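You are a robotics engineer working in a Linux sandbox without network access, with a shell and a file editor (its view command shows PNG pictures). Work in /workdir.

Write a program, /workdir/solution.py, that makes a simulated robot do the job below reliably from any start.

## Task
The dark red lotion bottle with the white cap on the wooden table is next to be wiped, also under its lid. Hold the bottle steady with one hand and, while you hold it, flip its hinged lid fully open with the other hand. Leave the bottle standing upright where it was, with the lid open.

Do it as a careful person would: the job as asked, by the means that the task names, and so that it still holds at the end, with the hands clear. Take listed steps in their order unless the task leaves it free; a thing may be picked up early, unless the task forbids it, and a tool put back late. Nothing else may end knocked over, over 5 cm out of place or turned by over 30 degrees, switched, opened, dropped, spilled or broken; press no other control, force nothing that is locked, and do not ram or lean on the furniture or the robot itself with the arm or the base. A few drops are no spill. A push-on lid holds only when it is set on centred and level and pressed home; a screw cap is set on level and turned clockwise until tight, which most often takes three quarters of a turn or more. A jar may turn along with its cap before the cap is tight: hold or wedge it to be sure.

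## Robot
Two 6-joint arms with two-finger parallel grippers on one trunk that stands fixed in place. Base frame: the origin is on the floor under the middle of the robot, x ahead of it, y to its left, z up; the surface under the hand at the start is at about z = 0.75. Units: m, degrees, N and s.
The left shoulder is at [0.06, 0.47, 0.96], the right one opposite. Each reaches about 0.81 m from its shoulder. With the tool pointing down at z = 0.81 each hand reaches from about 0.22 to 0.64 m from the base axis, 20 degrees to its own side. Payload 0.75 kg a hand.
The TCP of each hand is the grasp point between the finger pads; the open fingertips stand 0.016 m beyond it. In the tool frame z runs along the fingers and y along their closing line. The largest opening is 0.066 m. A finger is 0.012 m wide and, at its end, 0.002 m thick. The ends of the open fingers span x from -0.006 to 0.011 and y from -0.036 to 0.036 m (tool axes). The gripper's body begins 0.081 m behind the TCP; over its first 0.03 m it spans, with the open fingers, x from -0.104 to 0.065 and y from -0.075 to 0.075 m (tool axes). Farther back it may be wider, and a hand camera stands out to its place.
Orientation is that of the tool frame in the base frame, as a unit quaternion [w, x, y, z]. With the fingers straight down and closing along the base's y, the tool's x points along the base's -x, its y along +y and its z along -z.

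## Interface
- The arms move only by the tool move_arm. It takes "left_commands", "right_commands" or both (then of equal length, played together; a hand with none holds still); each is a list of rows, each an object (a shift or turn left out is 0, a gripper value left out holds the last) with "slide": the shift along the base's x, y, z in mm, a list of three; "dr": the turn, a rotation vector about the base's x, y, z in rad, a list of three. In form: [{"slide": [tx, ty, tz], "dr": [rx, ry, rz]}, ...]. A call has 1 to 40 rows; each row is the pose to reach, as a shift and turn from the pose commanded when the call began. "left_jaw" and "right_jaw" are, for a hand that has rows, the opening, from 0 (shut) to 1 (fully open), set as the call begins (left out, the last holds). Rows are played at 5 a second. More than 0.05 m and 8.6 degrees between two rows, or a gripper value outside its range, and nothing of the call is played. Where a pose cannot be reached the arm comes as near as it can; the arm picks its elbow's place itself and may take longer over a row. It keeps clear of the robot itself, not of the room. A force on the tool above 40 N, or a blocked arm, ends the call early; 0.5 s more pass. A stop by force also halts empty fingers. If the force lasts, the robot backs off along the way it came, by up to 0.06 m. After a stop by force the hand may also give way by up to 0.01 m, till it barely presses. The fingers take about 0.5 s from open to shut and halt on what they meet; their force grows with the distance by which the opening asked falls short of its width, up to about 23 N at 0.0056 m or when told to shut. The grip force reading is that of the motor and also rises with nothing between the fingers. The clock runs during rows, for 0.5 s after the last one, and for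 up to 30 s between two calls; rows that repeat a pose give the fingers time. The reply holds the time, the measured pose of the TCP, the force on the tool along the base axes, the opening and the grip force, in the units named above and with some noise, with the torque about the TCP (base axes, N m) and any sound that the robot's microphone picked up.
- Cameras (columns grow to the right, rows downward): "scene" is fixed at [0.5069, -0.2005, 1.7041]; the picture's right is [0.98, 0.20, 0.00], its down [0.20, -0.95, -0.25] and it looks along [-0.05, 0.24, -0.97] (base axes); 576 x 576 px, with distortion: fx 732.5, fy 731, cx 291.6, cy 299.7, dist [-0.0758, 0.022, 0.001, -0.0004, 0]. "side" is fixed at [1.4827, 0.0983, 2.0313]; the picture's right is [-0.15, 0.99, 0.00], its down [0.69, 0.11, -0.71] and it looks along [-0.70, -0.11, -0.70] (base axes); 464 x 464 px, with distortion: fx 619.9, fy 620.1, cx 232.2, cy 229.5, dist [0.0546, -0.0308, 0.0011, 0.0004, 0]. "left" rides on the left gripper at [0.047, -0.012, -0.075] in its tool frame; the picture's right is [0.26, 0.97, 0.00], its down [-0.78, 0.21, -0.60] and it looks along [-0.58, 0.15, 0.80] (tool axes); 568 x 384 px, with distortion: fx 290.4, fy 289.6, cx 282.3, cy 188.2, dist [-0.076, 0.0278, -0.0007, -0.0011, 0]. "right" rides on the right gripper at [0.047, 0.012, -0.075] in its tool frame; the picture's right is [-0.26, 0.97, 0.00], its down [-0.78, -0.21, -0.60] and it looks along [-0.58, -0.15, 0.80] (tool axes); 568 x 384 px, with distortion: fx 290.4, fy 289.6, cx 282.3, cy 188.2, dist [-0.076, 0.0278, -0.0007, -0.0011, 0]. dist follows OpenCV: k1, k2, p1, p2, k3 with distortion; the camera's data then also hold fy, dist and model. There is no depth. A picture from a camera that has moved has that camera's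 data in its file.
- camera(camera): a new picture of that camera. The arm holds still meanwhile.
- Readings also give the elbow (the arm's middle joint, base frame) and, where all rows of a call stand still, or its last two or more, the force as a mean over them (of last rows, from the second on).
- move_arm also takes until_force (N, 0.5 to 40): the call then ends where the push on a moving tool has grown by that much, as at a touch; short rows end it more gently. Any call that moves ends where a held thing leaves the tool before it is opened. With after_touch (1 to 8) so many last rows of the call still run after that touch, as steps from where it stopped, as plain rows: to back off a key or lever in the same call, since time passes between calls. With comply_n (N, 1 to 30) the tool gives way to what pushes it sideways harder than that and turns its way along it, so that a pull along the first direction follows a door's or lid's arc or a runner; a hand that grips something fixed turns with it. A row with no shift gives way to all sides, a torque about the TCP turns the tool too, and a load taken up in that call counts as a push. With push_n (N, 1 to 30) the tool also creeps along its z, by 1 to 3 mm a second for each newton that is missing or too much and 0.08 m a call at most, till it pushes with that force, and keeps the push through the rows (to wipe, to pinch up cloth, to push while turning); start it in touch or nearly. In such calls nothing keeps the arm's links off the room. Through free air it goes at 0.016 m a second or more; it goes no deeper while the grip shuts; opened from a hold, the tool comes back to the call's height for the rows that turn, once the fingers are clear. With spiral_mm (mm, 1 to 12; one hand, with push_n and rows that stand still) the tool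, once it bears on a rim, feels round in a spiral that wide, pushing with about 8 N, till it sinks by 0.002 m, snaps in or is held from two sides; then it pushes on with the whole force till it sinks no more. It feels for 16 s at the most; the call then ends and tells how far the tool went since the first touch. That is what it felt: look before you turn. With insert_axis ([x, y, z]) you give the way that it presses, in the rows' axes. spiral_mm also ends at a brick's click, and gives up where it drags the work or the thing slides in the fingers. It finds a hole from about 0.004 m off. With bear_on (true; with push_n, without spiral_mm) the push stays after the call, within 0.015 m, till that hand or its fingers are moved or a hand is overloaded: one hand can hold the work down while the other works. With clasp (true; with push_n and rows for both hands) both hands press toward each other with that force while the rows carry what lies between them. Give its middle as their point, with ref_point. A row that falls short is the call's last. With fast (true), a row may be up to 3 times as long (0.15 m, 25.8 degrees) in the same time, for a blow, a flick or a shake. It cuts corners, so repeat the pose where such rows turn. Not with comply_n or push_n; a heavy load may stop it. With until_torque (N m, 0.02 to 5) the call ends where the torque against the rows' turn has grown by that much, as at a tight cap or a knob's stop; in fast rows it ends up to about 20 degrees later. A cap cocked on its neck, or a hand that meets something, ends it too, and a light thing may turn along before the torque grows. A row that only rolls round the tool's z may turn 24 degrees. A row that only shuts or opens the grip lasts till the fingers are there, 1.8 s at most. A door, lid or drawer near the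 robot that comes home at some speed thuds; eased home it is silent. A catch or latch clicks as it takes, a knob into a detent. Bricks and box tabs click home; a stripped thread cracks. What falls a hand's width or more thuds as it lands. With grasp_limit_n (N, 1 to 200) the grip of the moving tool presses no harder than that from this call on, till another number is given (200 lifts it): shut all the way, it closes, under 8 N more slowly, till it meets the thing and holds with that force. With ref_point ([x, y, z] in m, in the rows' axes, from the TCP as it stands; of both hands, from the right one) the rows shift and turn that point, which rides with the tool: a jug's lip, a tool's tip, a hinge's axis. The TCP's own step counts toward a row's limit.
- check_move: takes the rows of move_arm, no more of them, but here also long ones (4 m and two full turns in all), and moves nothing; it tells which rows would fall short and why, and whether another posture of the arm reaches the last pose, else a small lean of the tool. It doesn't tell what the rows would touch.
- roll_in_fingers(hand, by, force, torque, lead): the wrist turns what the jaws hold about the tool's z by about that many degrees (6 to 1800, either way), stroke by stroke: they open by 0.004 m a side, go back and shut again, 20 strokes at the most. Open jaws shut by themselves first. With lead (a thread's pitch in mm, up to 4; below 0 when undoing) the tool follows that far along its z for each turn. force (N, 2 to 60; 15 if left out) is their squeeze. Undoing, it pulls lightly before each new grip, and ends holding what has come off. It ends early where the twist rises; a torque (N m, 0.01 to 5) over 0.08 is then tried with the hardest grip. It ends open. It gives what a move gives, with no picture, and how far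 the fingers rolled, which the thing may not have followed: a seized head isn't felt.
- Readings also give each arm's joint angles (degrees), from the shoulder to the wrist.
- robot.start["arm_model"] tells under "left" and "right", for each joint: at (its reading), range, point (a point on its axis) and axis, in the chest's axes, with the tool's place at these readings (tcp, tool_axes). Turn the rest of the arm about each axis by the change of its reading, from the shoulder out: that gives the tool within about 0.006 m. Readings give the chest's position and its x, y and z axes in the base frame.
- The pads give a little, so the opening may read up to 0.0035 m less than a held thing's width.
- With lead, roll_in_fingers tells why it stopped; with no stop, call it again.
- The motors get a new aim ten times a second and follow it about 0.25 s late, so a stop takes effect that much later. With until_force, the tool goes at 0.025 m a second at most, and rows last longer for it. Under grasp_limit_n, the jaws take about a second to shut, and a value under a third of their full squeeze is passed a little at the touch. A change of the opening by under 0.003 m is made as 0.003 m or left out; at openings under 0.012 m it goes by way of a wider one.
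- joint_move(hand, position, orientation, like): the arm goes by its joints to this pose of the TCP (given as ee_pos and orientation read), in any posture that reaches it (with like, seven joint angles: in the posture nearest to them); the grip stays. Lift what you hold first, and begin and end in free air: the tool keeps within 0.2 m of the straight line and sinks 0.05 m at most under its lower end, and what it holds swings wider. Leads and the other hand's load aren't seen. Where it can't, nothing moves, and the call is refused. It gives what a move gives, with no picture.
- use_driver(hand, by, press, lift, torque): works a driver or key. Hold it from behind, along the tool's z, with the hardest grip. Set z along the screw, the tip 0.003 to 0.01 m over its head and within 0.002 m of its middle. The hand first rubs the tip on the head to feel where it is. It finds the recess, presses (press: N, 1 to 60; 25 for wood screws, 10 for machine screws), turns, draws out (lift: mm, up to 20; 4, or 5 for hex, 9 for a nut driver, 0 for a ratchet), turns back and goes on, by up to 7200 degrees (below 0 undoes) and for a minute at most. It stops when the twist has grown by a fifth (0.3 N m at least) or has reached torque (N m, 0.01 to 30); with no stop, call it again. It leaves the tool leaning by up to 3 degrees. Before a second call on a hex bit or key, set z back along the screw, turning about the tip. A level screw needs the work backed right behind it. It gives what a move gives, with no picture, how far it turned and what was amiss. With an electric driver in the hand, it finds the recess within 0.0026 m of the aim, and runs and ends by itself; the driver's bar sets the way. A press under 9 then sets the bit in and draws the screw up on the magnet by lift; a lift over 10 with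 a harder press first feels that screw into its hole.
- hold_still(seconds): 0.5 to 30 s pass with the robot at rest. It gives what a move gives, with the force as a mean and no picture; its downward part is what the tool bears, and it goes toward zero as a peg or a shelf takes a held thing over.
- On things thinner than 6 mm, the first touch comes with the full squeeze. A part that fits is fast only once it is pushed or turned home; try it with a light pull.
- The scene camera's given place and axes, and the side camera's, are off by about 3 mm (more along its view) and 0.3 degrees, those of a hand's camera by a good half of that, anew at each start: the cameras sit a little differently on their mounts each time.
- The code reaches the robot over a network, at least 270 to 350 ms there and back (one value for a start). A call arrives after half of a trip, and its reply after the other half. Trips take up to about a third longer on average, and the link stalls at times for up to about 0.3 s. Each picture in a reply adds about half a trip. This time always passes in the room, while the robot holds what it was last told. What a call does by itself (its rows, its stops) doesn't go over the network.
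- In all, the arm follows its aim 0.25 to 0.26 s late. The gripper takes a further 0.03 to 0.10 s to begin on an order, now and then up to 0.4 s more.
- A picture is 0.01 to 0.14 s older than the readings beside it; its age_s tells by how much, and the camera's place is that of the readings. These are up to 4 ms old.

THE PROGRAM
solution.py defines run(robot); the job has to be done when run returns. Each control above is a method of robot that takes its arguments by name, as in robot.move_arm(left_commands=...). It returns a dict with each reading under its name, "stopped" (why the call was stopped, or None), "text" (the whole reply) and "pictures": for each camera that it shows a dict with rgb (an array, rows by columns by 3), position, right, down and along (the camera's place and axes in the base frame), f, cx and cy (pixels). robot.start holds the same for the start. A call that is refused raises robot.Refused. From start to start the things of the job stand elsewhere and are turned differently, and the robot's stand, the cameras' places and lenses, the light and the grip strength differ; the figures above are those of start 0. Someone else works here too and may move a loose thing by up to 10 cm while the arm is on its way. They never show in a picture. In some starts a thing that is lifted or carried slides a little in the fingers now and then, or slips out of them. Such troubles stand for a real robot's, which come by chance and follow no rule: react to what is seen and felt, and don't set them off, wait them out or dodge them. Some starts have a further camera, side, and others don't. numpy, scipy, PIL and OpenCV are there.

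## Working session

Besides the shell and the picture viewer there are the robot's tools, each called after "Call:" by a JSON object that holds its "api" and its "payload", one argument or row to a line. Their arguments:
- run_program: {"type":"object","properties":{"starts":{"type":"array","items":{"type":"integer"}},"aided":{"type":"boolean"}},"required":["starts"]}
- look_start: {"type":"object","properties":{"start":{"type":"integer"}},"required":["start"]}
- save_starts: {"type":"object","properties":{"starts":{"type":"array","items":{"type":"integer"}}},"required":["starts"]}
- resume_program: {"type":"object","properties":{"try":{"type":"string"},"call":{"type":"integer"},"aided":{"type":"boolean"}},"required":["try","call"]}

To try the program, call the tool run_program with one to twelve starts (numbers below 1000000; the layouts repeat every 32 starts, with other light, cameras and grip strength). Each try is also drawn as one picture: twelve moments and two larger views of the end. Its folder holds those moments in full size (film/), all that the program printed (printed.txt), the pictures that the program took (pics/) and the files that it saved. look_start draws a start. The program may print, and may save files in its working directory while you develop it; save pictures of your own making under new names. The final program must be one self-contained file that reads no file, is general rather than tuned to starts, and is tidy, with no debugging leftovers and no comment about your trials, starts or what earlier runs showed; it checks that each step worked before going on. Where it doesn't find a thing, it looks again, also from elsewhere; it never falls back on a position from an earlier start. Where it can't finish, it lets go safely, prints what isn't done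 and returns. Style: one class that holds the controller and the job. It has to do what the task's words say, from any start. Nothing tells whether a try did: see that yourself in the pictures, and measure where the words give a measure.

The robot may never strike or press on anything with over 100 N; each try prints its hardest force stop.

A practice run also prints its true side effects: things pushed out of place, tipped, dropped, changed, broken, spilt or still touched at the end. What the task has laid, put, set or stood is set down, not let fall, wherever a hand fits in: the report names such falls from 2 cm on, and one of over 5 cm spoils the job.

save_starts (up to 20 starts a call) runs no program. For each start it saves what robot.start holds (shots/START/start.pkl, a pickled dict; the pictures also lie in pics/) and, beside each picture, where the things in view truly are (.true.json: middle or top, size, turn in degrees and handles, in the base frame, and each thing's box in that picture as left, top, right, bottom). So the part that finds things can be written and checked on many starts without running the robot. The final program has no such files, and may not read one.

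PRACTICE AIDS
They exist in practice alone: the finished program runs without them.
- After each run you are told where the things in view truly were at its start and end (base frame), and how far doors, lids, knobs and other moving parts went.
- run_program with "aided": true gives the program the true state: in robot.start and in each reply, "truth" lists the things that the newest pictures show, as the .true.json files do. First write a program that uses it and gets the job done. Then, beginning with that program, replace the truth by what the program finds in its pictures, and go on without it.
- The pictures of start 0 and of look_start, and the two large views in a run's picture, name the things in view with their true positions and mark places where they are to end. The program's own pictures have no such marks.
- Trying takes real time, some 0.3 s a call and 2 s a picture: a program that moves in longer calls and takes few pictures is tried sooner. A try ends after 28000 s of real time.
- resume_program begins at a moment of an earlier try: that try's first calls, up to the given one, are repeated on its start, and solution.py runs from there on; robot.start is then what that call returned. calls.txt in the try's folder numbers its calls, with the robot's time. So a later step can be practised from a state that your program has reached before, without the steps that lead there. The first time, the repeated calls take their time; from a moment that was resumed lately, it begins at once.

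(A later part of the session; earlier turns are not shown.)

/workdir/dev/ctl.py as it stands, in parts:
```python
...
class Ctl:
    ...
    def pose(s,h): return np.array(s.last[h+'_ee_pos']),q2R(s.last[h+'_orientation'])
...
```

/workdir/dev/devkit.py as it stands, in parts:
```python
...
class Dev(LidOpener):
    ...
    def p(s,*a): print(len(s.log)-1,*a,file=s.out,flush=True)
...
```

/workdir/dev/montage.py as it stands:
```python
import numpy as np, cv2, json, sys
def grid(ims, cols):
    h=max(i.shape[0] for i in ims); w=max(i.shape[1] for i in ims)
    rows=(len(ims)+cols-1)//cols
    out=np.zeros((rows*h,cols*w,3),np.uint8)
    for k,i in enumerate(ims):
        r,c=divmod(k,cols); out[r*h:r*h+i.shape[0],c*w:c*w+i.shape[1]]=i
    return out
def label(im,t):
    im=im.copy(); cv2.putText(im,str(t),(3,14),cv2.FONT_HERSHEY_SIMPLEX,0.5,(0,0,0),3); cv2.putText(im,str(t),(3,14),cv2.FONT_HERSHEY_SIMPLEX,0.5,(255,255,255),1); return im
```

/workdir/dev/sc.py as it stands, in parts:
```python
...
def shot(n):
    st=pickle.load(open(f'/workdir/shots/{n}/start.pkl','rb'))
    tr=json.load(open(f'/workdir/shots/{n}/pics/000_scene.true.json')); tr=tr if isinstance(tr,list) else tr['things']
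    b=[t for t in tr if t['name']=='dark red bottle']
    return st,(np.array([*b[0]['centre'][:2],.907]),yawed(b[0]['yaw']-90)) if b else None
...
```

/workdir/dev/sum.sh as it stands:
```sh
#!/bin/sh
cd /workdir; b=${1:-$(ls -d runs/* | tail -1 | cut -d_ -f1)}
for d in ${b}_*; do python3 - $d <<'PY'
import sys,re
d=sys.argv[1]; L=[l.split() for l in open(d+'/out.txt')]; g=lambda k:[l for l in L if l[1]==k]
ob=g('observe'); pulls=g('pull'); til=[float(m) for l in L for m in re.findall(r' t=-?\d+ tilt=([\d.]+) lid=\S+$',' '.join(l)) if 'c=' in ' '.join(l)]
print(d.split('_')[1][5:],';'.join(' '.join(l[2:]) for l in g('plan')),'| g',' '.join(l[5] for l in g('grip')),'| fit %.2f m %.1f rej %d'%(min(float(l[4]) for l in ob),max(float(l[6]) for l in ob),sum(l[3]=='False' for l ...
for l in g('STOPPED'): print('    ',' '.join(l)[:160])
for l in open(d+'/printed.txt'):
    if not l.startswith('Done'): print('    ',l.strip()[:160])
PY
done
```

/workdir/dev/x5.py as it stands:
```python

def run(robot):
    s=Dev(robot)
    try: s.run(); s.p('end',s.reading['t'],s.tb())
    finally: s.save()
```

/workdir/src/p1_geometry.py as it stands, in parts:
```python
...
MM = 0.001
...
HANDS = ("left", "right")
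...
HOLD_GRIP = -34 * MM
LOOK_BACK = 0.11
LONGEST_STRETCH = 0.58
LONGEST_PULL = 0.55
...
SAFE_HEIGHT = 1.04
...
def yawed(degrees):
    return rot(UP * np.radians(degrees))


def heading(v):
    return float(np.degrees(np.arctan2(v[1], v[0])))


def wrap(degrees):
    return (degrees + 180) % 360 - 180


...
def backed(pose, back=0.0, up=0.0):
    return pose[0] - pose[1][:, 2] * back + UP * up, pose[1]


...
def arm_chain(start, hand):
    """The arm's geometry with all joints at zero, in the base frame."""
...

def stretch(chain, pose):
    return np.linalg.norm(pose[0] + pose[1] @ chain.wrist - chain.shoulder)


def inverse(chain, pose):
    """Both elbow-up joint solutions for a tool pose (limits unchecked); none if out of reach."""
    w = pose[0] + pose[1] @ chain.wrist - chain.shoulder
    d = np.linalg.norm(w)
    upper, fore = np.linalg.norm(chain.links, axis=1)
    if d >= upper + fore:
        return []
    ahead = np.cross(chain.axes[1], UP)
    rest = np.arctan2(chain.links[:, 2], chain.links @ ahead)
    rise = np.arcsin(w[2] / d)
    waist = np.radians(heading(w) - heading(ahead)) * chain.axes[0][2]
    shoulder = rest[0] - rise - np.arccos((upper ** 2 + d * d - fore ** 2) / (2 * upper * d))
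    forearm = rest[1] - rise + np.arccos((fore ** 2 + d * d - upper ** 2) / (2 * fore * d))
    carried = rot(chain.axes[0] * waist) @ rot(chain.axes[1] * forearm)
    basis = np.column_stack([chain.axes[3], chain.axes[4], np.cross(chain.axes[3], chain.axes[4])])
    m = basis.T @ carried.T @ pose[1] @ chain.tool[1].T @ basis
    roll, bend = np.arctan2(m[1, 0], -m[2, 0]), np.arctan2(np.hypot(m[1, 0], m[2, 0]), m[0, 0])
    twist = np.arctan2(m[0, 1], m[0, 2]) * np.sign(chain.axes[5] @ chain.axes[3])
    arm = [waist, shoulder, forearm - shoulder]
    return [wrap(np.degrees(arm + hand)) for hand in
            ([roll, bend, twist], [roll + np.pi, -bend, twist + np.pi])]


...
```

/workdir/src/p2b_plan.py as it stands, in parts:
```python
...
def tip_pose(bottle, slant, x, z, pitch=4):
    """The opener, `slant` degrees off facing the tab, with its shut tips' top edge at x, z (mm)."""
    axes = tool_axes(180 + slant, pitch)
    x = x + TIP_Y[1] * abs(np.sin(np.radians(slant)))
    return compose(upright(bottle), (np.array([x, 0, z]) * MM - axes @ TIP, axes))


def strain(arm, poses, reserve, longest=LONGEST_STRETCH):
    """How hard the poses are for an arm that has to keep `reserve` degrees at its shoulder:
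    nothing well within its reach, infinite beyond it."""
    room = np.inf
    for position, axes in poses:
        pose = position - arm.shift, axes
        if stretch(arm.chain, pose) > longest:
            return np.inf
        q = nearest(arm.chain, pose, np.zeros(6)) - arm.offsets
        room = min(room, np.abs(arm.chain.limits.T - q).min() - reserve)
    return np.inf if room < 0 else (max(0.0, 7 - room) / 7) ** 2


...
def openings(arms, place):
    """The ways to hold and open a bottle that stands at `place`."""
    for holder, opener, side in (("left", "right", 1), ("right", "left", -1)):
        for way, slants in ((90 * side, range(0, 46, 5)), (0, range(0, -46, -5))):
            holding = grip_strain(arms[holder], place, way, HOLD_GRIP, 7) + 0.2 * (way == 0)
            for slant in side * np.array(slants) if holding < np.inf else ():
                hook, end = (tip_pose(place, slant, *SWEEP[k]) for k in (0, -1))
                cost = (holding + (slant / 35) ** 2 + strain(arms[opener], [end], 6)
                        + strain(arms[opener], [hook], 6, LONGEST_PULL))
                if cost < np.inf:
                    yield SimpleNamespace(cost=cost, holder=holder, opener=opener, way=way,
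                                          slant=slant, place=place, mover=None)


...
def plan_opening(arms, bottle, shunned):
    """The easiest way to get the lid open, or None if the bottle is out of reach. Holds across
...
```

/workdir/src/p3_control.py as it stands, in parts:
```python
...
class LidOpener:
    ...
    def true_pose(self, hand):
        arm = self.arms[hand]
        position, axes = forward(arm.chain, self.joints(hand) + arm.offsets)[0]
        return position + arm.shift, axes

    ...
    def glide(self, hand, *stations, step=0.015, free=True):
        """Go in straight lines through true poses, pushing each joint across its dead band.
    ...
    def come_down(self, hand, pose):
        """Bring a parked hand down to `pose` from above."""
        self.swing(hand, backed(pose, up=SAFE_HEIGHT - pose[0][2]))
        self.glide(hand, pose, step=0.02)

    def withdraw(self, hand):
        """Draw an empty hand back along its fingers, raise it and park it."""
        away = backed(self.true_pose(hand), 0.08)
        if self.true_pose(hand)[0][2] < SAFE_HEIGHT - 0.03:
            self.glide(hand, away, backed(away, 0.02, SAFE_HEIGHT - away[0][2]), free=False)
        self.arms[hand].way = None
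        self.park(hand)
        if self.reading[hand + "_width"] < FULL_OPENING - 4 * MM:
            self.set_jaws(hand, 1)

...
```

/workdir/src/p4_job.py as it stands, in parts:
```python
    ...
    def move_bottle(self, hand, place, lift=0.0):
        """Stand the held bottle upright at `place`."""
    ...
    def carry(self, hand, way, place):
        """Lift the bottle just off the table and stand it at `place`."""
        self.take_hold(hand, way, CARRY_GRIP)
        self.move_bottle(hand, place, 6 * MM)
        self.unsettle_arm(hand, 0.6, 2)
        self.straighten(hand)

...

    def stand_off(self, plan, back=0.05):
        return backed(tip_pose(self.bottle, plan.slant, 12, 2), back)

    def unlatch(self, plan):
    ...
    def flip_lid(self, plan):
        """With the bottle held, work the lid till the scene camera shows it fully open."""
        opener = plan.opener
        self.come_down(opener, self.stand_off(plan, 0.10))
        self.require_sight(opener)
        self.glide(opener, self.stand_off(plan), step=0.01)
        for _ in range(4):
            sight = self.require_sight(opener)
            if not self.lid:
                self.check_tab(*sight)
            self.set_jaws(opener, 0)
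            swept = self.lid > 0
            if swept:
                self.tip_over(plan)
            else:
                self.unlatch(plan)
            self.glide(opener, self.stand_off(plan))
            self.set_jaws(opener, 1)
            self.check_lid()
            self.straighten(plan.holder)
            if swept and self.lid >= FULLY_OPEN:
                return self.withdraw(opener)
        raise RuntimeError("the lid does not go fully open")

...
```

Call:
{"api": "run_program", "payload": {
  "starts": [47,50,55,62],
  "aided": true
}}

```text
start 47: the program ran to its end; ended at 152 s after 72 calls; force stops 0; side effects: none; picture: runs/014_start47/film.png
truly, at the start (base frame, m): dark red bottle middle [0.571, -0.008, 0.83], turned -134.0 degrees; dark red bottle's flip lid middle [0.571, -0.008, 0.912], turned to -0.0 degrees (shut 0.0, open 150.0)
truly, at the end (base frame, m): dark red bottle middle [0.573, -0.009, 0.83], turned -137.0 degrees; dark red bottle's flip lid middle [0.59, -0.028, 0.909], turned to 150.0 degrees (shut 0.0, open 150.0)
truly, parts that move: dark red bottle's flip lid turns from 0 (shut) to 150 (open) degrees: -0 at the start, -0 to 150 on the way, 150 at the end; dark green bottle's flip lid turns from 0 (shut) to 150 (open) degrees: -0 at the start, -0 to -0 on the way, -0 at the end; lilac bottle's flip lid turns from 0 (shut) to 150 (open) degrees: -0 at the start, -0 to -0 on the way, -0 at the end
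Done: the bottle stands where it was, with its lid fully open.

start 50: the program ran to its end; ended at 169 s after 78 calls; force stops 0; side effects: none; picture: runs/014_start50/film.png
truly, at the start (base frame, m): dark red bottle middle [0.507, -0.001, 0.83], turned 128.0 degrees; dark red bottle's flip lid middle [0.507, -0.001, 0.912], turned to -0.0 degrees (shut 0.0, open 150.0); dark green bottle middle [0.623, 0.141, 0.77], turned 166.0 degrees; dark green bottle's flip lid middle [0.644, 0.221, 0.77], turned to -0.0 degrees (shut 0.0, open 150.0)
truly, at the end (base frame, m): dark red bottle middle [0.505, -0.001, 0.83], turned 130.0 degrees; dark red bottle's flip lid middle [0.486, -0.017, 0.909], turned to 150.0 degrees (shut 0.0, open 150.0); small trash bin middle [0.58, -0.5, 0.831], turned -60.0 degrees
truly, parts that move: dark red bottle's flip lid turns from 0 (shut) to 150 (open) degrees: -0 at the start, -0 to 150 on the way, 150 at the end; dark green bottle's flip lid turns from 0 (shut) to 150 (open) degrees: -0 at the start, -0 to -0 on the way, -0 at the end; lilac bottle's flip lid turns from 0 (shut) to 150 (open) degrees: -0 at the start, -0 to -0 on the way, -0 at the end; beige bottle's flip lid turns from 0 (shut) to 150 (open) degrees: -0 at the start, -0 to -0 on the way, -0 at the end
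Done: the bottle stands where it was, with its lid fully open.

start 55: the program ran to its end; ended at 181 s after 85 calls; force stops 0; side effects: none; picture: runs/014_start55/film.png
truly, at the start (base frame, m): dark red bottle middle [0.545, 0.014, 0.83], turned 80.0 degrees; dark red bottle's flip lid middle [0.545, 0.014, 0.912], turned to -0.0 degrees (shut 0.0, open 150.0)
truly, at the end (base frame, m): dark red bottle middle [0.546, 0.01, 0.83], turned 76.0 degrees; dark red bottle's flip lid middle [0.521, 0.016, 0.909], turned to 150.0 degrees (shut 0.0, open 150.0)
truly, parts that move: dark red bottle's flip lid turns from 0 (shut) to 150 (open) degrees: -0 at the start, -0 to 150 on the way, 150 at the end; dark green bottle's flip lid turns from 0 (shut) to 150 (open) degrees: -0 at the start, -0 to -0 on the way, -0 at the end; lilac bottle's flip lid turns from 0 (shut) to 150 (open) degrees: -0 at the start, -0 to -0 on the way, -0 at the end; beige bottle's flip lid turns from 0 (shut) to 150 (open) degrees: -0 at the start, -0 to -0 on the way, -0 at the end
Done: the bottle stands where it was, with its lid fully open.

start 62: the program ran to its end; ended at 224 s after 104 calls; force stops 0; side effects: none; picture: runs/014_start62/film.png
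truly, at the start (base frame, m): dark red bottle middle [0.615, -0.088, 0.83], turned 97.0 degrees; dark red bottle's flip lid middle [0.615, -0.088, 0.912], turned to -0.0 degrees (shut 0.0, open 150.0); small trash bin middle [0.63, -0.5, 0.831], turned -60.0 degrees; dark green bottle middle [0.673, 0.141, 0.77], turned 166.0 degrees
truly, at the end (base frame, m): dark red bottle middle [0.619, -0.09, 0.83], turned 98.0 degrees; dark red bottle's flip lid middle [0.594, -0.093, 0.909], turned to 150.0 degrees (shut 0.0, open 150.0)
truly, parts that move: dark red bottle's flip lid turns from 0 (shut) to 150 (open) degrees: -0 at the start, -0 to 150 on the way, 150 at the end; dark green bottle's flip lid turns from 0 (shut) to 150 (open) degrees: -0 at the start, -0 to -0 on the way, -0 at the end; lilac bottle's flip lid turns from 0 (shut) to 150 (open) degrees: -0 at the start, -0 to -0 on the way, -0 at the end; beige bottle's flip lid turns from 0 (shut) to 150 (open) degrees: -0 at the start, -0 to -0 on the way, -0 at the end
Done: the bottle stands where it was, with its lid fully open.
```

```bash
cd /workdir && sh dev/sum.sh; grep -v '  move ' runs/014_start47/out.txt | sed 's/  */ /g; s/\[ /[/g' | cut -c1-200 | tail -22; echo;  grep -E 'straight|moved|locate|grip|check|RIGH|sweep' runs/014_start62/out.txt | sed 's/  */ /g; s/\[ /[/g' | cut -c1-200
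```

```text
47 right -90 0 None | g 21.3 20.4 | fit 0.60 m 3.4 rej 0 | tab 0.49 | pull 36 | lid 146 146 | tilt 7.0 | moved 1 righted 0 locates 2 | t 150.6
50 right 0 0 ('right', 0) | g 32.9 30.7 33.2 | fit 0.71 m 2.5 rej 0 | tab 0.60 | pull 18 | lid 114 154 | tilt 3.0 | moved 2 righted 0 locates 2 | t 168.1
55 left 0 -10 ('left', 0) | g 29.1 28.6 29.3 | fit 0.41 m 3.8 rej 1 | tab 1.01 | pull 24 | lid 140 152 | tilt 3.0 | moved 2 righted 1 locates 2 | t 180.7
62 right 0 10 ('right', 0) | g 32.9 30.4 32.9 32.6 | fit 0.62 m 2.1 rej 0 | tab 0.67 | pull 18 | lid 90 146 | tilt 5.0 | moved 3 righted 1 locates 3 | t 223.7
30 pull 21 tip [8.1 -0.5 1.7] [0.63, -0.99, -16.33] lead 68 holder [-1.0 -0.1 -33.2] [1.99, 0.44, 17.03] 0.0329 c=[0.572, -0.01, 0.831] t=135 tilt=2 lid=0.4
31 pull 24 tip [8.1 -0.5 1.8] [1.78, -1.45, -18.82] lead 76 holder [-1.1 -0.1 -33.2] [2.61, 0.41, 19.19] 0.0329 c=[0.572, -0.01, 0.831] t=135 tilt=2 lid=0.5
32 pull 27 tip [8.0 -0.9 2.2] [2.12, -1.3, -21.29] lead 84 holder [-0.5 0.0 -34.0] [1.35, -0.36, 21.27] 0.0329 c=[0.571, -0.01, 0.831] t=136 tilt=4 lid=0.5
33 pull 30 tip [7.8 -1.8 3.6] [0.41, -0.07, -23.35] lead 92 holder [0.5 0.5 -36.4] [3.78, 3.23, 23.64] 0.0339 c=[0.568, -0.011, 0.832] t=138 tilt=7 lid=1.0
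34 pull 33 tip [7.6 -1.5 3.9] [-1.96, 0.85, -26.54] lead 101 holder [0.4 0.7 -36.8] [2.43, 3.12, 28.84] 0.0339 c=[0.568, -0.011, 0.832] t=138 tilt=7 lid=1.4
35 pull 36 tip [1.9 -4.0 77.6] [3.27, -3.64, -10.54] lead 38 holder [1.9 1.3 -39.4] [1.29, 2.97, 28.58] 0.0347 c=[0.566, -0.011, 0.832] t=138 tilt=5 lid=148.5
40 check_lid 146 c=[0.561, -0.014, 0.83] t=137 tilt=1 lid=148.6
41 observe r True 0.65 m 3.4 gap [-11.5 -6.3 -0.6] [0.7 0.2 3.7] off [-0.5 -0.2 -0.3 3.1 1.7 -1.6] [8.2 -9.3 -2.2] | c=[0.561, -0.014, 0.83] t=137 tilt=1 lid=148.6
41 straight est [561.4 -15.7 829.8] t=138 tilt=1.5 lid=146 c=[0.561, -0.014, 0.83] t=137 tilt=1 lid=148.6
42 observe l True 0.70 m 0.6 gap [0.7 -0.1 0.5] [-0.2 0.1 0.2] off [-0.0 0.1 -0.1 -0.8 1.7 -3.6] [8.5 -0.6 -0.8] | c=[0.561, -0.014, 0.83] t=137 tilt=1 lid=148.6
46 sweep tip [-39.2 -1.1 20.7] [-6.0, 4.7, 3.9] lead 15 holder [-1.9 -8.2 -49.8] [-0.1, 0.3, 0.4] 0.0343 c=[0.562, -0.015, 0.83] t=137 tilt=1 lid=150.0
51 check_lid 146 c=[0.562, -0.015, 0.83] t=137 tilt=1 lid=150.0
52 observe r True 0.63 m 0.5 gap [0.8 -1.4 -0.4] [0.2 0.2 -0.5] off [-0.5 -0.2 -0.3 3.0 1.7 -1.6] [8.4 -9.3 -2.1] | c=[0.562, -0.015, 0.83] t=137 tilt=1 lid=150.0
52 straight est [562.1 -16.9 829.8] t=137 tilt=1.8 lid=146 c=[0.562, -0.015, 0.83] t=137 tilt=1 lid=150.0
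58 observe r True 0.67 m 1.8 gap [2.6 -0.8 1.2] [0.7 -0.0 0.5] off [-0.5 -0.3 -0.3 3.0 1.9 -1.6] [8.3 -9.4 -3.2] | c=[0.561, -0.015, 0.83] t=137 tilt=0 lid=150.0
62 observe r True 0.61 m 1.2 gap [-1.2 1.1 0.1] [-0.7 0.2 2.5] off [-0.6 -0.4 -0.4 2.9 1.9 -1.5] [8.3 -9.6 -3.6] | c=[0.561, -0.014, 0.83] t=137 tilt=1 lid=150.0
62 grip right -90 0.0357 20.4 [-0.1 -0.1 -45.8] est [561.5 -15.2 830.2] t=140 tilt=0.3 lid=146 c=[0.561, -0.014, 0.83] t=137 tilt=1 lid=150.0
64 moved right est [573.3 -9.9 830.0] t=136 tilt=0.0 lid=146 c=[0.572, -0.009, 0.83] t=133 tilt=1 lid=150.0
65 observe r True 0.60 m 0.3 gap [-0.3 -0.2 0.3] [0.2 -0.3 -1.1] off [-0.6 -0.3 -0.4 2.9 2.0 -1.5] [8.3 -9.6 -3.6] | c=[0.572, -0.009, 0.83] t=133 tilt=1 lid=150.0
65 straight est [573.4 -9.8 830.0] t=135 tilt=0.3 lid=146 c=[0.572, -0.009, 0.83] t=133 tilt=1 lid=150.0
72 locate est [574.0 -11.3 830.0] t=132 tilt=0.0 lid=150 home [572.3 -10.0 907.0] 136 | c=[0.573, -0.009, 0.83] t=133 tilt=0 lid=150.0
72 end 150.6 c=[0.573, -0.009, 0.83] t=133 tilt=0 lid=150.0

3 locate est [617.7 -88.0 830.0] t=6 tilt=0.0 lid=0 home [617.7 -88.0 907.0] 6 | c=[0.615, -0.088, 0.83] t=7 tilt=0 lid=-0.0
17 grip right 0 0.0527 32.9 [-0.1 0.2 -43.2] est [618.3 -87.8 830.0] t=7 tilt=0.8 lid=0 c=[0.615, -0.088, 0.83] t=7 tilt=0 lid=-0.0
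19 moved right est [546.4 -33.2 830.0] t=86 tilt=0.0 lid=0 c=[0.545, -0.035, 0.83] t=85 tilt=1 lid=-0.0
20 straight est [545.7 -33.0 830.0] t=85 tilt=0.5 lid=0 c=[0.545, -0.035, 0.83] t=85 tilt=1 lid=-0.0
29 grip right 0 0.0473 30.4 [0.8 -0.2 -31.4] est [545.5 -34.1 829.9] t=89 tilt=0.9 lid=0 c=[0.544, -0.035, 0.83] t=85 tilt=0 lid=-0.0
47 check_lid 90 c=[0.544, -0.036, 0.83] t=85 tilt=0 lid=106.9
48 straight est [543.8 -35.0 829.8] t=86 tilt=0.3 lid=90 c=[0.544, -0.036, 0.83] t=85 tilt=0 lid=106.9
53 sweep tip [-39.1 -2.0 24.8] [-13.6, 9.5, 4.2] lead 10 holder [1.0 -0.0 -30.4] [-1.1, -1.0, 3.9] 0.0459 c=[0.544, -0.036, 0.83] t=85 tilt=0 lid=150.0
58 check_lid 146 c=[0.544, -0.036, 0.83] t=85 tilt=0 lid=150.0
59 straight est [543.7 -34.7 829.5] t=85 tilt=0.3 lid=146 c=[0.544, -0.036, 0.83] t=85 tilt=0 lid=150.0
70 grip right 0 0.0529 32.9 [0.4 -0.3 -44.1] est [543.1 -35.0 830.1] t=85 tilt=0.6 lid=146 c=[0.543, -0.036, 0.83] t=85 tilt=1 lid=150.0
72 moved right est [616.0 -82.6 830.0] t=7 tilt=0.0 lid=146 c=[0.615, -0.081, 0.832] t=11 tilt=5 lid=150.0
75 RIGHTED right est [613.3 -73.4 830.0] t=10 tilt=0.0 lid=146 c=[0.613, -0.076, 0.83] t=11 tilt=1 lid=150.0
75 straight est [613.3 -73.4 830.0] t=10 tilt=0.0 lid=146 c=[0.613, -0.076, 0.83] t=11 tilt=1 lid=150.0
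82 locate est [614.0 -76.3 830.0] t=10 tilt=0.0 lid=146 home [617.7 -88.0 907.0] 6 | c=[0.612, -0.077, 0.83] t=11 tilt=0 lid=150.0
94 grip right 0 0.0524 32.6 [-0.2 0.0 -44.6] est [613.2 -75.9 830.1] t=9 tilt=0.8 lid=146 c=[0.612, -0.077, 0.83] t=11 tilt=0 lid=150.0
96 moved right est [619.1 -88.9 830.0] t=6 tilt=0.0 lid=146 c=[0.618, -0.089, 0.83] t=8 tilt=1 lid=150.0
97 straight est [618.9 -88.9 830.0] t=5 tilt=0.2 lid=146 c=[0.618, -0.089, 0.83] t=8 tilt=1 lid=150.0
104 locate est [621.7 -89.3 830.0] t=8 tilt=0.0 lid=148 home [617.7 -88.0 907.0] 6 | c=[0.619, -0.09, 0.83] t=8 tilt=0 lid=150.0
```

View /workdir/runs/014_start62/film.png

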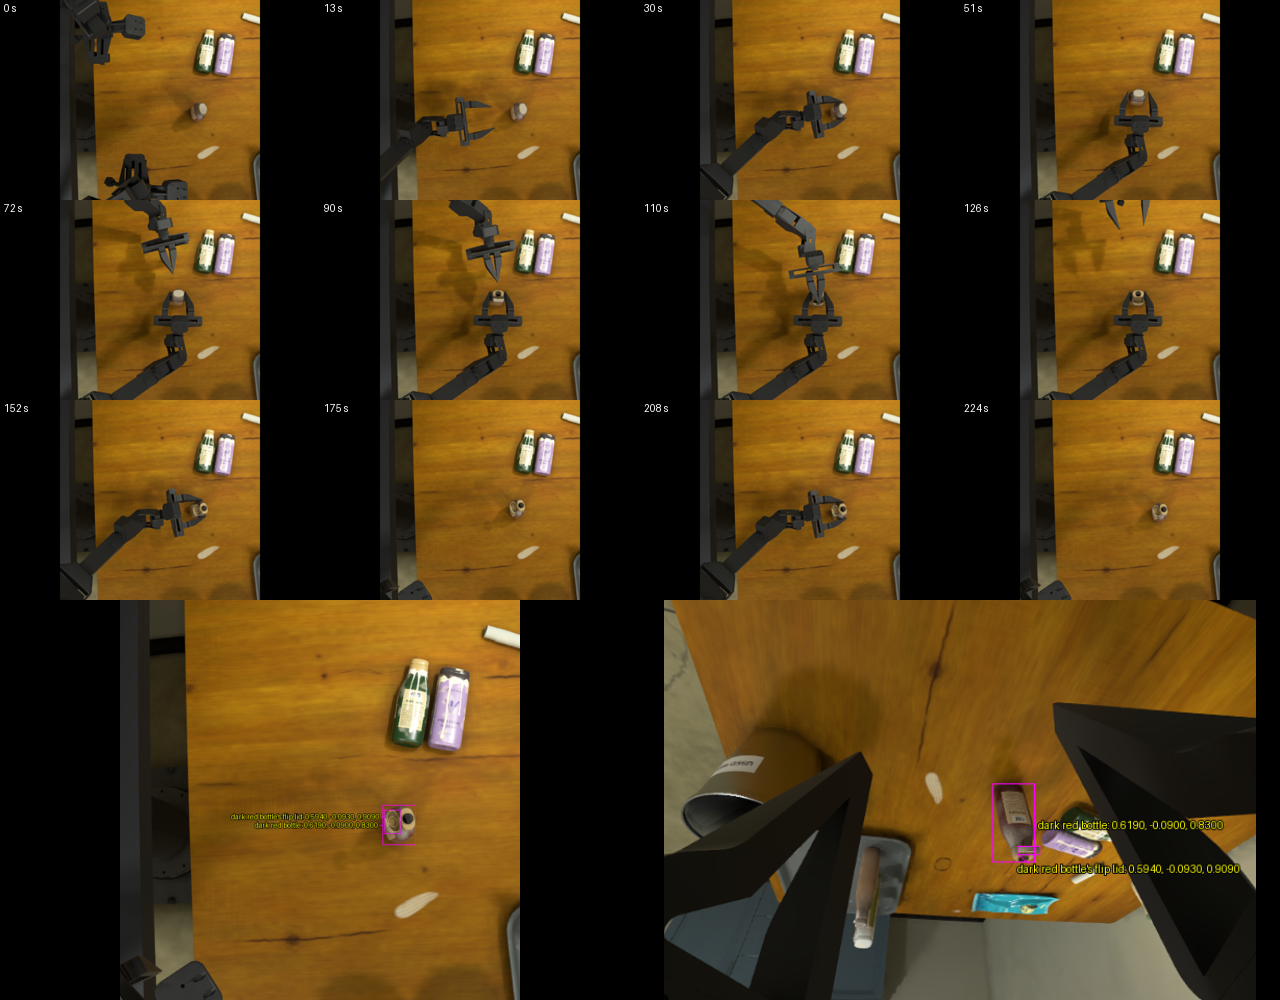

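```bash
cd /workdir && grep -E 'straight|moved|locate|grip|check|RIGH|sweep|False' -B1 runs/014_start55/out.txt | grep -v '^--' | sed 's/  */ /g; s/\[ /[/g' | cut -c1-190 | tail -24; python3 - <<'EOF'
import json,glob
seen={}
for n in range(32):
    for f in glob.glob(f'/workdir/shots/{n}/pics/*.true.json'):
        tr=json.load(open(f)); tr=tr if isinstance(tr,list) else tr['things']
        for t in tr:
            if 'flip' not in t['name']: seen.setdefault(t['name'],{})[n]=(t.get('centre') or t.get('top'),t.get('size'))
import numpy as np
for k,v in seen.items():
    c=np.array([x[0] for x in v.values()]); print(k,len(v),c.min(0),c.max(0),list(v.values())[0][1])
EOF
```

```text
20 RIGHTED left est [544.9 2.3 830.0] t=-79 tilt=0.0 lid=0 c=[0.545, 0.009, 0.83] t=-84 tilt=1 lid=-0.0
20 straight est [544.9 2.3 830.0] t=-79 tilt=0.0 lid=0 c=[0.545, 0.009, 0.83] t=-84 tilt=1 lid=-0.0
31 observe l True 0.72 m 0.9 gap [-0.5 0.7 -1.0] [-0.2 -0.1 -1.1] off [0.4 0.5 -0.4 -0.4 -0.9 -0.5] [0.0 -4.0 -0.8] | c=[0.545, 0.01, 0.83] t=-83 tilt=0 lid=-0.0
31 grip left 0 0.0475 28.6 [-0.3 0.0 -31.9] est [545.1 5.4 829.3] t=-83 tilt=1.2 lid=0 c=[0.545, 0.01, 0.83] t=-83 tilt=0 lid=-0.0
33 move r 1 t 68.8 err [0.5 1.1 0.8] F [-5.7, -2.6, 0.8] w 0.0659 0.1
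34 observe r False 0.41 m 2.6 gap [-36.7 20.6 28.4] [3.8 0.8 4.0] off [0.0 0.0 0.0 0.0 0.0 0.0] [0.0 0.0 0.0] | c=[0.545, 0.011, 0.83] t=-83 tilt=0 lid=-0.0
51 move r 1 t 102.5 err [0.4 -0.4 -0.1] F [-0.4, -0.5, 0.4] w 0.0 22.5
53 check_lid 140 c=[0.543, 0.01, 0.83] t=-84 tilt=2 lid=136.9
54 observe l True 0.76 m 0.8 gap [-2.7 1.4 0.3] [-0.7 -0.5 0.5] off [0.4 0.5 -0.4 -0.4 -1.0 -0.5] [0.0 -3.2 -1.3] | c=[0.543, 0.01, 0.83] t=-84 tilt=2 lid=136.9
54 straight est [543.1 6.6 829.5] t=-82 tilt=2.0 lid=140 c=[0.543, 0.01, 0.83] t=-84 tilt=2 lid=136.9
59 move r 4 t 120.0 err [-0.2 1.1 4.6] F [11.0, 7.3, 1.8] w 0.0 22.9
59 sweep tip [-38.8 1.2 18.8] [11.0, 7.3, 1.8] lead 15 holder [-0.0 0.7 -31.0] [-14.3, 8.9, 7.5] 0.047 c=[0.544, 0.011, 0.83] t=-84 tilt=2 lid=150.0
62 move r 1 t 127.0 err [0.4 -0.3 1.1] F [-0.3, 0.3, 0.5] w 0.0 22.4
64 check_lid 152 c=[0.544, 0.011, 0.83] t=-84 tilt=1 lid=150.0
65 observe l True 0.74 m 0.5 gap [1.3 -0.1 0.1] [0.2 0.6 1.1] off [0.4 0.5 -0.4 -0.4 -1.0 -0.6] [-0.0 -3.0 -1.4] | c=[0.544, 0.011, 0.83] t=-84 tilt=1 lid=150.0
65 straight est [544.0 6.9 829.8] t=-81 tilt=1.8 lid=152 c=[0.544, 0.011, 0.83] t=-84 tilt=1 lid=150.0
75 observe l True 0.79 m 0.4 gap [-0.1 -0.8 -0.1] [0.1 0.0 -0.2] off [0.4 0.5 -0.4 -0.4 -1.0 -0.6] [-0.0 -3.0 -1.6] | c=[0.544, 0.009, 0.83] t=-84 tilt=0 lid=150.0
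75 grip left 0 0.0529 29.3 [-0.5 0.4 -44.0] est [544.1 5.2 830.0] t=-81 tilt=0.3 lid=152 c=[0.544, 0.009, 0.83] t=-84 tilt=0 lid=150.0
76 move l 3 t 160.3 err [1.5 -0.4 0.5] F [-4.3, 6.6, 0.9] w 0.0519 26.1
77 moved left est [546.7 9.4 830.0] t=-12 tilt=0.0 lid=152 c=[0.543, 0.01, 0.831] t=-14 tilt=2 lid=150.0
78 observe l True 0.72 m 0.6 gap [-1.9 1.1 -0.7] [-0.7 -0.3 -1.1] off [0.3 0.5 -0.5 -0.4 -1.0 -0.7] [0.2 -3.3 -1.6] | c=[0.543, 0.01, 0.831] t=-14 tilt=2 lid=150.0
78 straight est [546.2 9.4 830.0] t=-13 tilt=0.8 lid=152 c=[0.543, 0.01, 0.831] t=-14 tilt=2 lid=150.0
83 move l 2 t 176.9 err [0.1 1.0 2.1] F [-1.8, 9.8, -4.1] w 0.0659 0.1
85 locate est [547.0 7.3 830.0] t=-16 tilt=0.0 lid=146 home [546.7 11.0 907.0] -12 | c=[0.546, 0.01, 0.83] t=-14 tilt=0 lid=150.0
dark red bottle 32 [ 0.463 -0.096  0.83 ] [0.615 0.131 0.83 ] [0.06, 0.039, 0.16]
small trash bin 2 [ 0.58  -0.5    0.831] [ 0.58  -0.5    0.831] [0.15, 0.15, 0.161]
dark green bottle 17 [0.623 0.141 0.77 ] [0.673 0.191 0.77 ] [0.06, 0.039, 0.16]
lilac bottle 2 [0.691 0.125 0.767] [0.691 0.125 0.767] [0.06, 0.035, 0.146]
```

```bash
cd /workdir && grep -E 'observe|moved|straight' runs/014_start55/out.txt | sed 's/  */ /g; s/\[ /[/g' | cut -c1-170 | sed -n 4,16p; cat > dev/t2.py <<'EOF'
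from sc import *
log=pickle.load(open('runs/014_start55/log.pkl','rb'))
a=log[34][2]['pictures']['right']['rgb'][::-1,::-1,::-1]
cv2.imwrite('v/a.png',grid([a,cv2.imread('runs/014_start55/fit_034.png'),cv2.imread('runs/014_start55/fit_035.png')],3))
EOF
python3 dev/t2.py
```

```text
15 observe l True 0.73 m 1.8 gap [1.9 0.0 1.2] [-0.0 1.2 2.5] off [0.3 0.0 -0.1 -1.3 -0.1 -0.2] [-0.3 -2.4 -3.0] | c=[0.545, 0.014, 0.83] t=-10 tilt=0 lid=-0.0
17 moved left est [547.2 10.6 830.0] t=-82 tilt=0.0 lid=0 c=[0.546, 0.013, 0.831] t=-84 tilt=3 lid=-0.0
18 observe l True 0.72 m 1.5 gap [-0.0 1.3 1.9] [-3.4 0.3 3.3] off [0.3 0.1 -0.0 -1.5 -0.1 -0.0] [0.1 -2.8 -2.4] | c=[0.546, 0.013, 0.831] t=-84 tilt=3 lid=-0.0
20 straight est [544.9 2.3 830.0] t=-79 tilt=0.0 lid=0 c=[0.545, 0.009, 0.83] t=-84 tilt=1 lid=-0.0
24 observe l True 0.87 m 3.8 gap [1.0 6.0 -4.7] [0.3 0.2 -2.3] off [0.4 0.6 -0.4 -0.1 -1.0 -0.6] [-0.0 -4.2 -1.1] | c=[0.546, 0.01, 0.83] t=-84 tilt=0 lid=-0.0
31 observe l True 0.72 m 0.9 gap [-0.5 0.7 -1.0] [-0.2 -0.1 -1.1] off [0.4 0.5 -0.4 -0.4 -0.9 -0.5] [0.0 -4.0 -0.8] | c=[0.545, 0.01, 0.83] t=-83 tilt=0 lid=-0.0
34 observe r False 0.41 m 2.6 gap [-36.7 20.6 28.4] [3.8 0.8 4.0] off [0.0 0.0 0.0 0.0 0.0 0.0] [0.0 0.0 0.0] | c=[0.545, 0.011, 0.83] t=-83 tilt=0 lid=-0.0
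35 observe r True 0.84 m 1.8 gap [-20.8 15.5 -21.2] [-3.2 -1.8 2.8] off [-0.8 -0.1 -0.1 3.6 -0.5 0.9] [3.3 -8.5 2.6] | c=[0.545, 0.011, 0.83] t=-83 tilt=0 lid=-0.0
37 observe r True 0.82 m 0.9 gap [0.1 0.3 1.7] [-0.9 -0.2 -0.3] off [-0.8 0.1 0.1 4.4 -1.3 0.6] [4.3 -8.9 -0.6] | c=[0.545, 0.011, 0.83] t=-83 tilt=0 lid=-0.0
54 observe l True 0.76 m 0.8 gap [-2.7 1.4 0.3] [-0.7 -0.5 0.5] off [0.4 0.5 -0.4 -0.4 -1.0 -0.5] [0.0 -3.2 -1.3] | c=[0.543, 0.01, 0.83] t=-84 tilt=2 lid=136.9
54 straight est [543.1 6.6 829.5] t=-82 tilt=2.0 lid=140 c=[0.543, 0.01, 0.83] t=-84 tilt=2 lid=136.9
55 observe r True 0.77 m 0.8 gap [0.3 0.5 0.7] [-0.2 -0.2 0.2] off [-0.9 0.1 0.1 4.5 -1.3 0.6] [4.1 -9.1 -1.3] | c=[0.543, 0.01, 0.83] t=-84 tilt=1 lid=136.9
65 observe l True 0.74 m 0.5 gap [1.3 -0.1 0.1] [0.2 0.6 1.1] off [0.4 0.5 -0.4 -0.4 -1.0 -0.6] [-0.0 -3.0 -1.4] | c=[0.544, 0.011, 0.83] t=-84 tilt=1 lid=150.0
```

View /workdir/v/a.png

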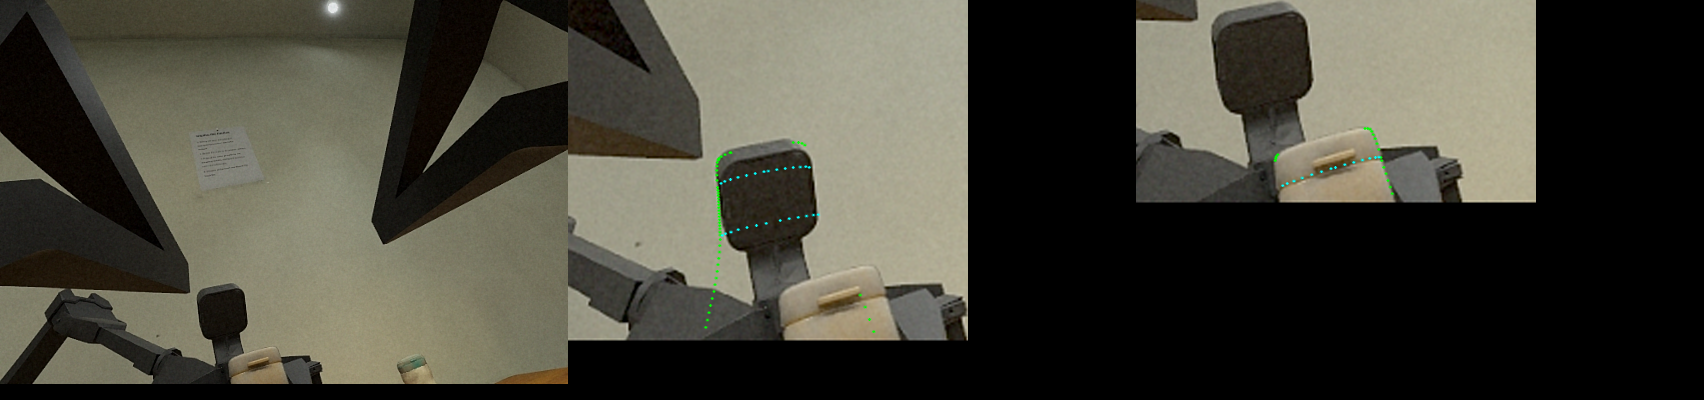

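```bash
cd /workdir && python3 - <<'EOF'
def sub(p,*pairs):
    s=open(p).read()
    for a,b in pairs:
        assert s.count(a)==1,(p,a,s.count(a)); s=s.replace(a,b)
    open(p,'w').write(s)
sub('src/p1_geometry.py',('''LOOK_BACK = 0.11
''','''CARRY_LIFT = 14 * MM
LOOK_BACK = 0.11
'''),('''def stretch(chain, pose):
    return np.linalg.norm(pose[0] + pose[1] @ chain.wrist - chain.shoulder)
''','''def wrist_of(chain, pose):
    return pose[0] + pose[1] @ chain.wrist
'''),("w = pose[0] + pose[1] @ chain.wrist - chain.shoulder","w = wrist_of(chain, pose) - chain.shoulder"))
sub('src/p2b_plan.py',('''        if stretch(arm.chain, pose) > longest:
            return np.inf
''','''        wrist = wrist_of(arm.chain, pose)
        out_of_view = wrist[0] > 0.42 and abs(wrist[1]) > 0.38
        if out_of_view or np.linalg.norm(wrist - arm.chain.shoulder) > longest:
            return np.inf
'''),('''nothing well within its reach, infinite beyond it."""''','''nothing well within its reach, infinite beyond it or over the unseen ends of the table."""'''),
('''def strain(arm''','''def first_look(bottle, slant):
    """Where the opener comes down: low enough for its camera to show the bottle's shoulder."""
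    return backed(tip_pose(bottle, slant, 12, -28, 14), 0.10)


def strain(arm'''),
('''                        + strain(arms[opener], [hook], 6, LONGEST_PULL))
''','''                        + strain(arms[opener], [hook], 6, LONGEST_PULL)
                        + strain(arms[opener], [first_look(place, slant)], 1))
'''))
sub('src/p3_control.py',('''        """Draw an empty hand back along its fingers, raise it and park it."""
        away = backed(self.true_pose(hand), 0.08)
        if self.true_pose(hand)[0][2] < SAFE_HEIGHT - 0.03:
            self.glide(hand, away, backed(away, 0.02, SAFE_HEIGHT - away[0][2]), free=False)
''','''        """Draw an empty hand back along its fingers till it is clear of the bottle, and park it."""
        position, axes = pose = self.true_pose(hand)
        if self.bottle and position[2] < SAFE_HEIGHT - 0.03:
            away = backed(pose, np.clip(0.085 - (self.bottle[0] - position) @ axes[:, 2], 0, 0.12))
            self.glide(hand, away, backed(away, 0.01, SAFE_HEIGHT - away[0][2]), free=False)
'''))
sub('src/p4_job.py',("self.move_bottle(hand, place, 6 * MM)","self.move_bottle(hand, place, CARRY_LIFT)"),
("self.come_down(opener, self.stand_off(plan, 0.10))","self.come_down(opener, first_look(self.bottle, plan.slant))"),
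('''    def stand_off(self, plan, back=0.05):
        return backed(tip_pose(self.bottle, plan.slant, 12, 2), back)
''','''    def stand_off(self, plan):
        self.glide(plan.opener, backed(tip_pose(self.bottle, plan.slant, 12, 2), 0.05), step=0.012)
'''),("        self.glide(opener, self.stand_off(plan), step=0.01)\n","        self.stand_off(plan)\n"),
("            self.glide(opener, self.stand_off(plan))\n","            self.stand_off(plan)\n"))
EOF
sh dev/mk.sh dev/x5.py
cat > dev/pl.py <<'EOF'
from sc import *
import time
for n in range(32):
    st,B=shot(n); arms={h:SimpleNamespace(chain=arm_chain(st,h),shift=0,offsets=0,way=None) for h in HANDS}; t0=time.time(); p=plan_opening(arms,B,[])
    if p is None: print(n,'NONE'); continue
    t=heading(B[1][:,0]); t2=heading(p.place[1][:,0]); dt=time.time()-t0; q=plan_opening(arms,B,[abs(p.way)])
    print(n,B[0][:2]*1000,'t%4.0f'%t,p.holder[0],p.way,'sl',p.slant,p.mover and p.mover[0][0],'turn %.0f shift %.0f'%(wrap(t2-t),np.linalg.norm(p.place[0]-B[0])/MM),'cost %.2f'%p.cost,'%.1fs'%dt,'| alt',q.holder[0],q.way,'%.1f'%q.cost)
EOF
python3 dev/pl.py
cat > dev/pl2.py <<'EOF'
from sc import *
from multiprocessing import Pool
st,B=shot(0); arms={h:SimpleNamespace(chain=arm_chain(st,h),shift=0,offsets=0,way=None) for h in HANDS}
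def f(xy):
    return sum(plan_opening(arms,(np.array([*xy,.907]),yawed(t)),[]) is None for t in range(-180,180,30))
if __name__=='__main__':
    xs=np.arange(.38,.73,.056); ys=np.arange(-.2,.24,.07)
    r=np.array(Pool(2).map(f,[(x,y) for x in xs for y in ys])).reshape(len(xs),-1); print(ys*100); [print('%.2f'%x,row) for x,row in zip(xs,r)]
EOF
time python3 dev/pl2.py
```

```text
0 [612.0 -94.0] t  19 r 0 sl 15 r turn 60 shift 90 cost 2.72 0.5s | alt r -90 3.3
1 [ 491.0   64.0] t -77 l 0 sl -10 None turn 0 shift 0 cost 0.28 0.0s | alt l 90 0.9
2 [ 495.0   68.0] t  32 r 0 sl 10 r turn 30 shift 0 cost 1.51 0.2s | alt r -90 2.2
3 [476.0 -46.0] t -75 l 0 sl 0 None turn 0 shift 0 cost 0.20 0.0s | alt l 90 1.6
4 [563.0 -85.0] t-135 l 90 sl 0 None turn 0 shift 0 cost 0.46 0.0s | alt l 0 2.9
5 [ 522.0  131.0] t -94 l 90 sl 0 l turn -20 shift 30 cost 1.18 0.1s | alt l 0 2.0
6 [ 467.0   87.0] t-103 l 90 sl 0 None turn 0 shift 0 cost 0.00 0.0s | alt l 0 1.6
7 [615.0 -72.0] t  72 r 0 sl 10 r turn 10 shift 90 cost 2.05 0.3s | alt r -90 2.6
8 [ 569.0   35.0] t  61 r 0 sl 35 None turn 0 shift 0 cost 1.20 0.1s | alt r -90 2.2
9 [550.0 -18.0] t 161 r -90 sl 0 None turn 0 shift 0 cost 0.00 0.0s | alt r 0 2.6
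10 [ 482.0  112.0] t-169 l 90 sl 5 l turn 10 shift 0 cost 1.68 0.3s | alt r 0 4.1
11 [ 488.0   11.0] t  56 r 0 sl 20 None turn 0 shift 0 cost 0.53 0.0s | alt r -90 1.7
12 [ 542.0   86.0] t 161 r -90 sl 0 None turn 0 shift 0 cost 0.77 0.0s | alt r 0 3.1
13 [515.0 -31.0] t-128 l 90 sl 0 None turn 0 shift 0 cost 0.00 0.0s | alt l 0 2.2
14 [525.0 -40.0] t -34 l 0 sl -10 l turn -40 shift 0 cost 1.63 0.2s | alt l 90 2.2
15 [571.0  -8.0] t 136 r -90 sl 0 None turn 0 shift 0 cost 0.00 0.0s | alt r 0 2.6
16 [ 541.0   15.0] t -61 l 0 sl -30 None turn 0 shift 0 cost 0.95 0.1s | alt l 90 1.9
17 [ 464.0   93.0] t -62 l 0 sl -25 None turn 0 shift 0 cost 0.71 0.0s | alt l 90 1.0
18 [507.0  -1.0] t  38 r 0 sl 5 r turn 40 shift 0 cost 1.56 0.2s | alt r -90 1.9
19 [537.0  -9.0] t -24 l 0 sl -15 l turn -50 shift 0 cost 1.84 0.3s | alt l 90 2.3
20 [525.0 -31.0] t -76 l 0 sl -5 None turn 0 shift 0 cost 0.22 0.0s | alt l 90 1.8
21 [ 507.0   74.0] t-101 l 90 sl 0 None turn 0 shift 0 cost 0.00 0.0s | alt l 0 0.2
22 [ 518.0   45.0] t -45 l 0 sl -5 l turn -40 shift 0 cost 1.59 0.2s | alt l 90 2.0
23 [ 545.0   14.0] t -10 l 0 sl -10 l turn -70 shift 0 cost 2.03 0.3s | alt l 90 2.4
24 [ 540.0   55.0] t 172 l 90 sl 20 None turn 0 shift 0 cost 0.83 0.1s | alt r 0 3.0
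25 [ 528.0   85.0] t -55 l 0 sl -10 l turn -30 shift 30 cost 1.76 0.3s | alt l 90 2.1
26 [ 463.0   93.0] t-174 r -90 sl 0 None turn 0 shift 0 cost 0.92 0.0s | alt r 0 3.4
27 [526.0 -17.0] t  55 r 0 sl 35 None turn 0 shift 0 cost 1.20 0.1s | alt r -90 2.0
28 [ 547.0  101.0] t -62 l 90 sl 0 l turn -50 shift 30 cost 1.74 0.3s | alt l 0 1.9
29 [492.0 -69.0] t 102 r -90 sl 0 None turn 0 shift 0 cost 0.00 0.0s | alt r 0 0.2
30 [615.0 -88.0] t   7 r 0 sl 10 r turn 80 shift 90 cost 2.82 0.4s | alt r -90 3.4
31 [610.0 -96.0] t  93 r -90 sl 0 r turn 20 shift 60 cost 1.50 0.1s | alt r 0 2.5
[-20.0 -13.0  -6.0   1.0   8.0  15.0  22.0]
0.38 [ 0  0  0  0  0  0  0]
0.44 [ 0  0  0  0  0  0  0]
0.49 [ 0  0  0  0  0  0  0]
0.55 [ 0  0  0  0  0  0  0]
0.60 [ 0  4  0  4  0  0  0]
0.66 [ 0  4  4  8  0  4  0]
0.72 [  4   4  12  12   8   4   4]
real	1m53.199s
user	2m40.925s
sys	0m0.176s
```

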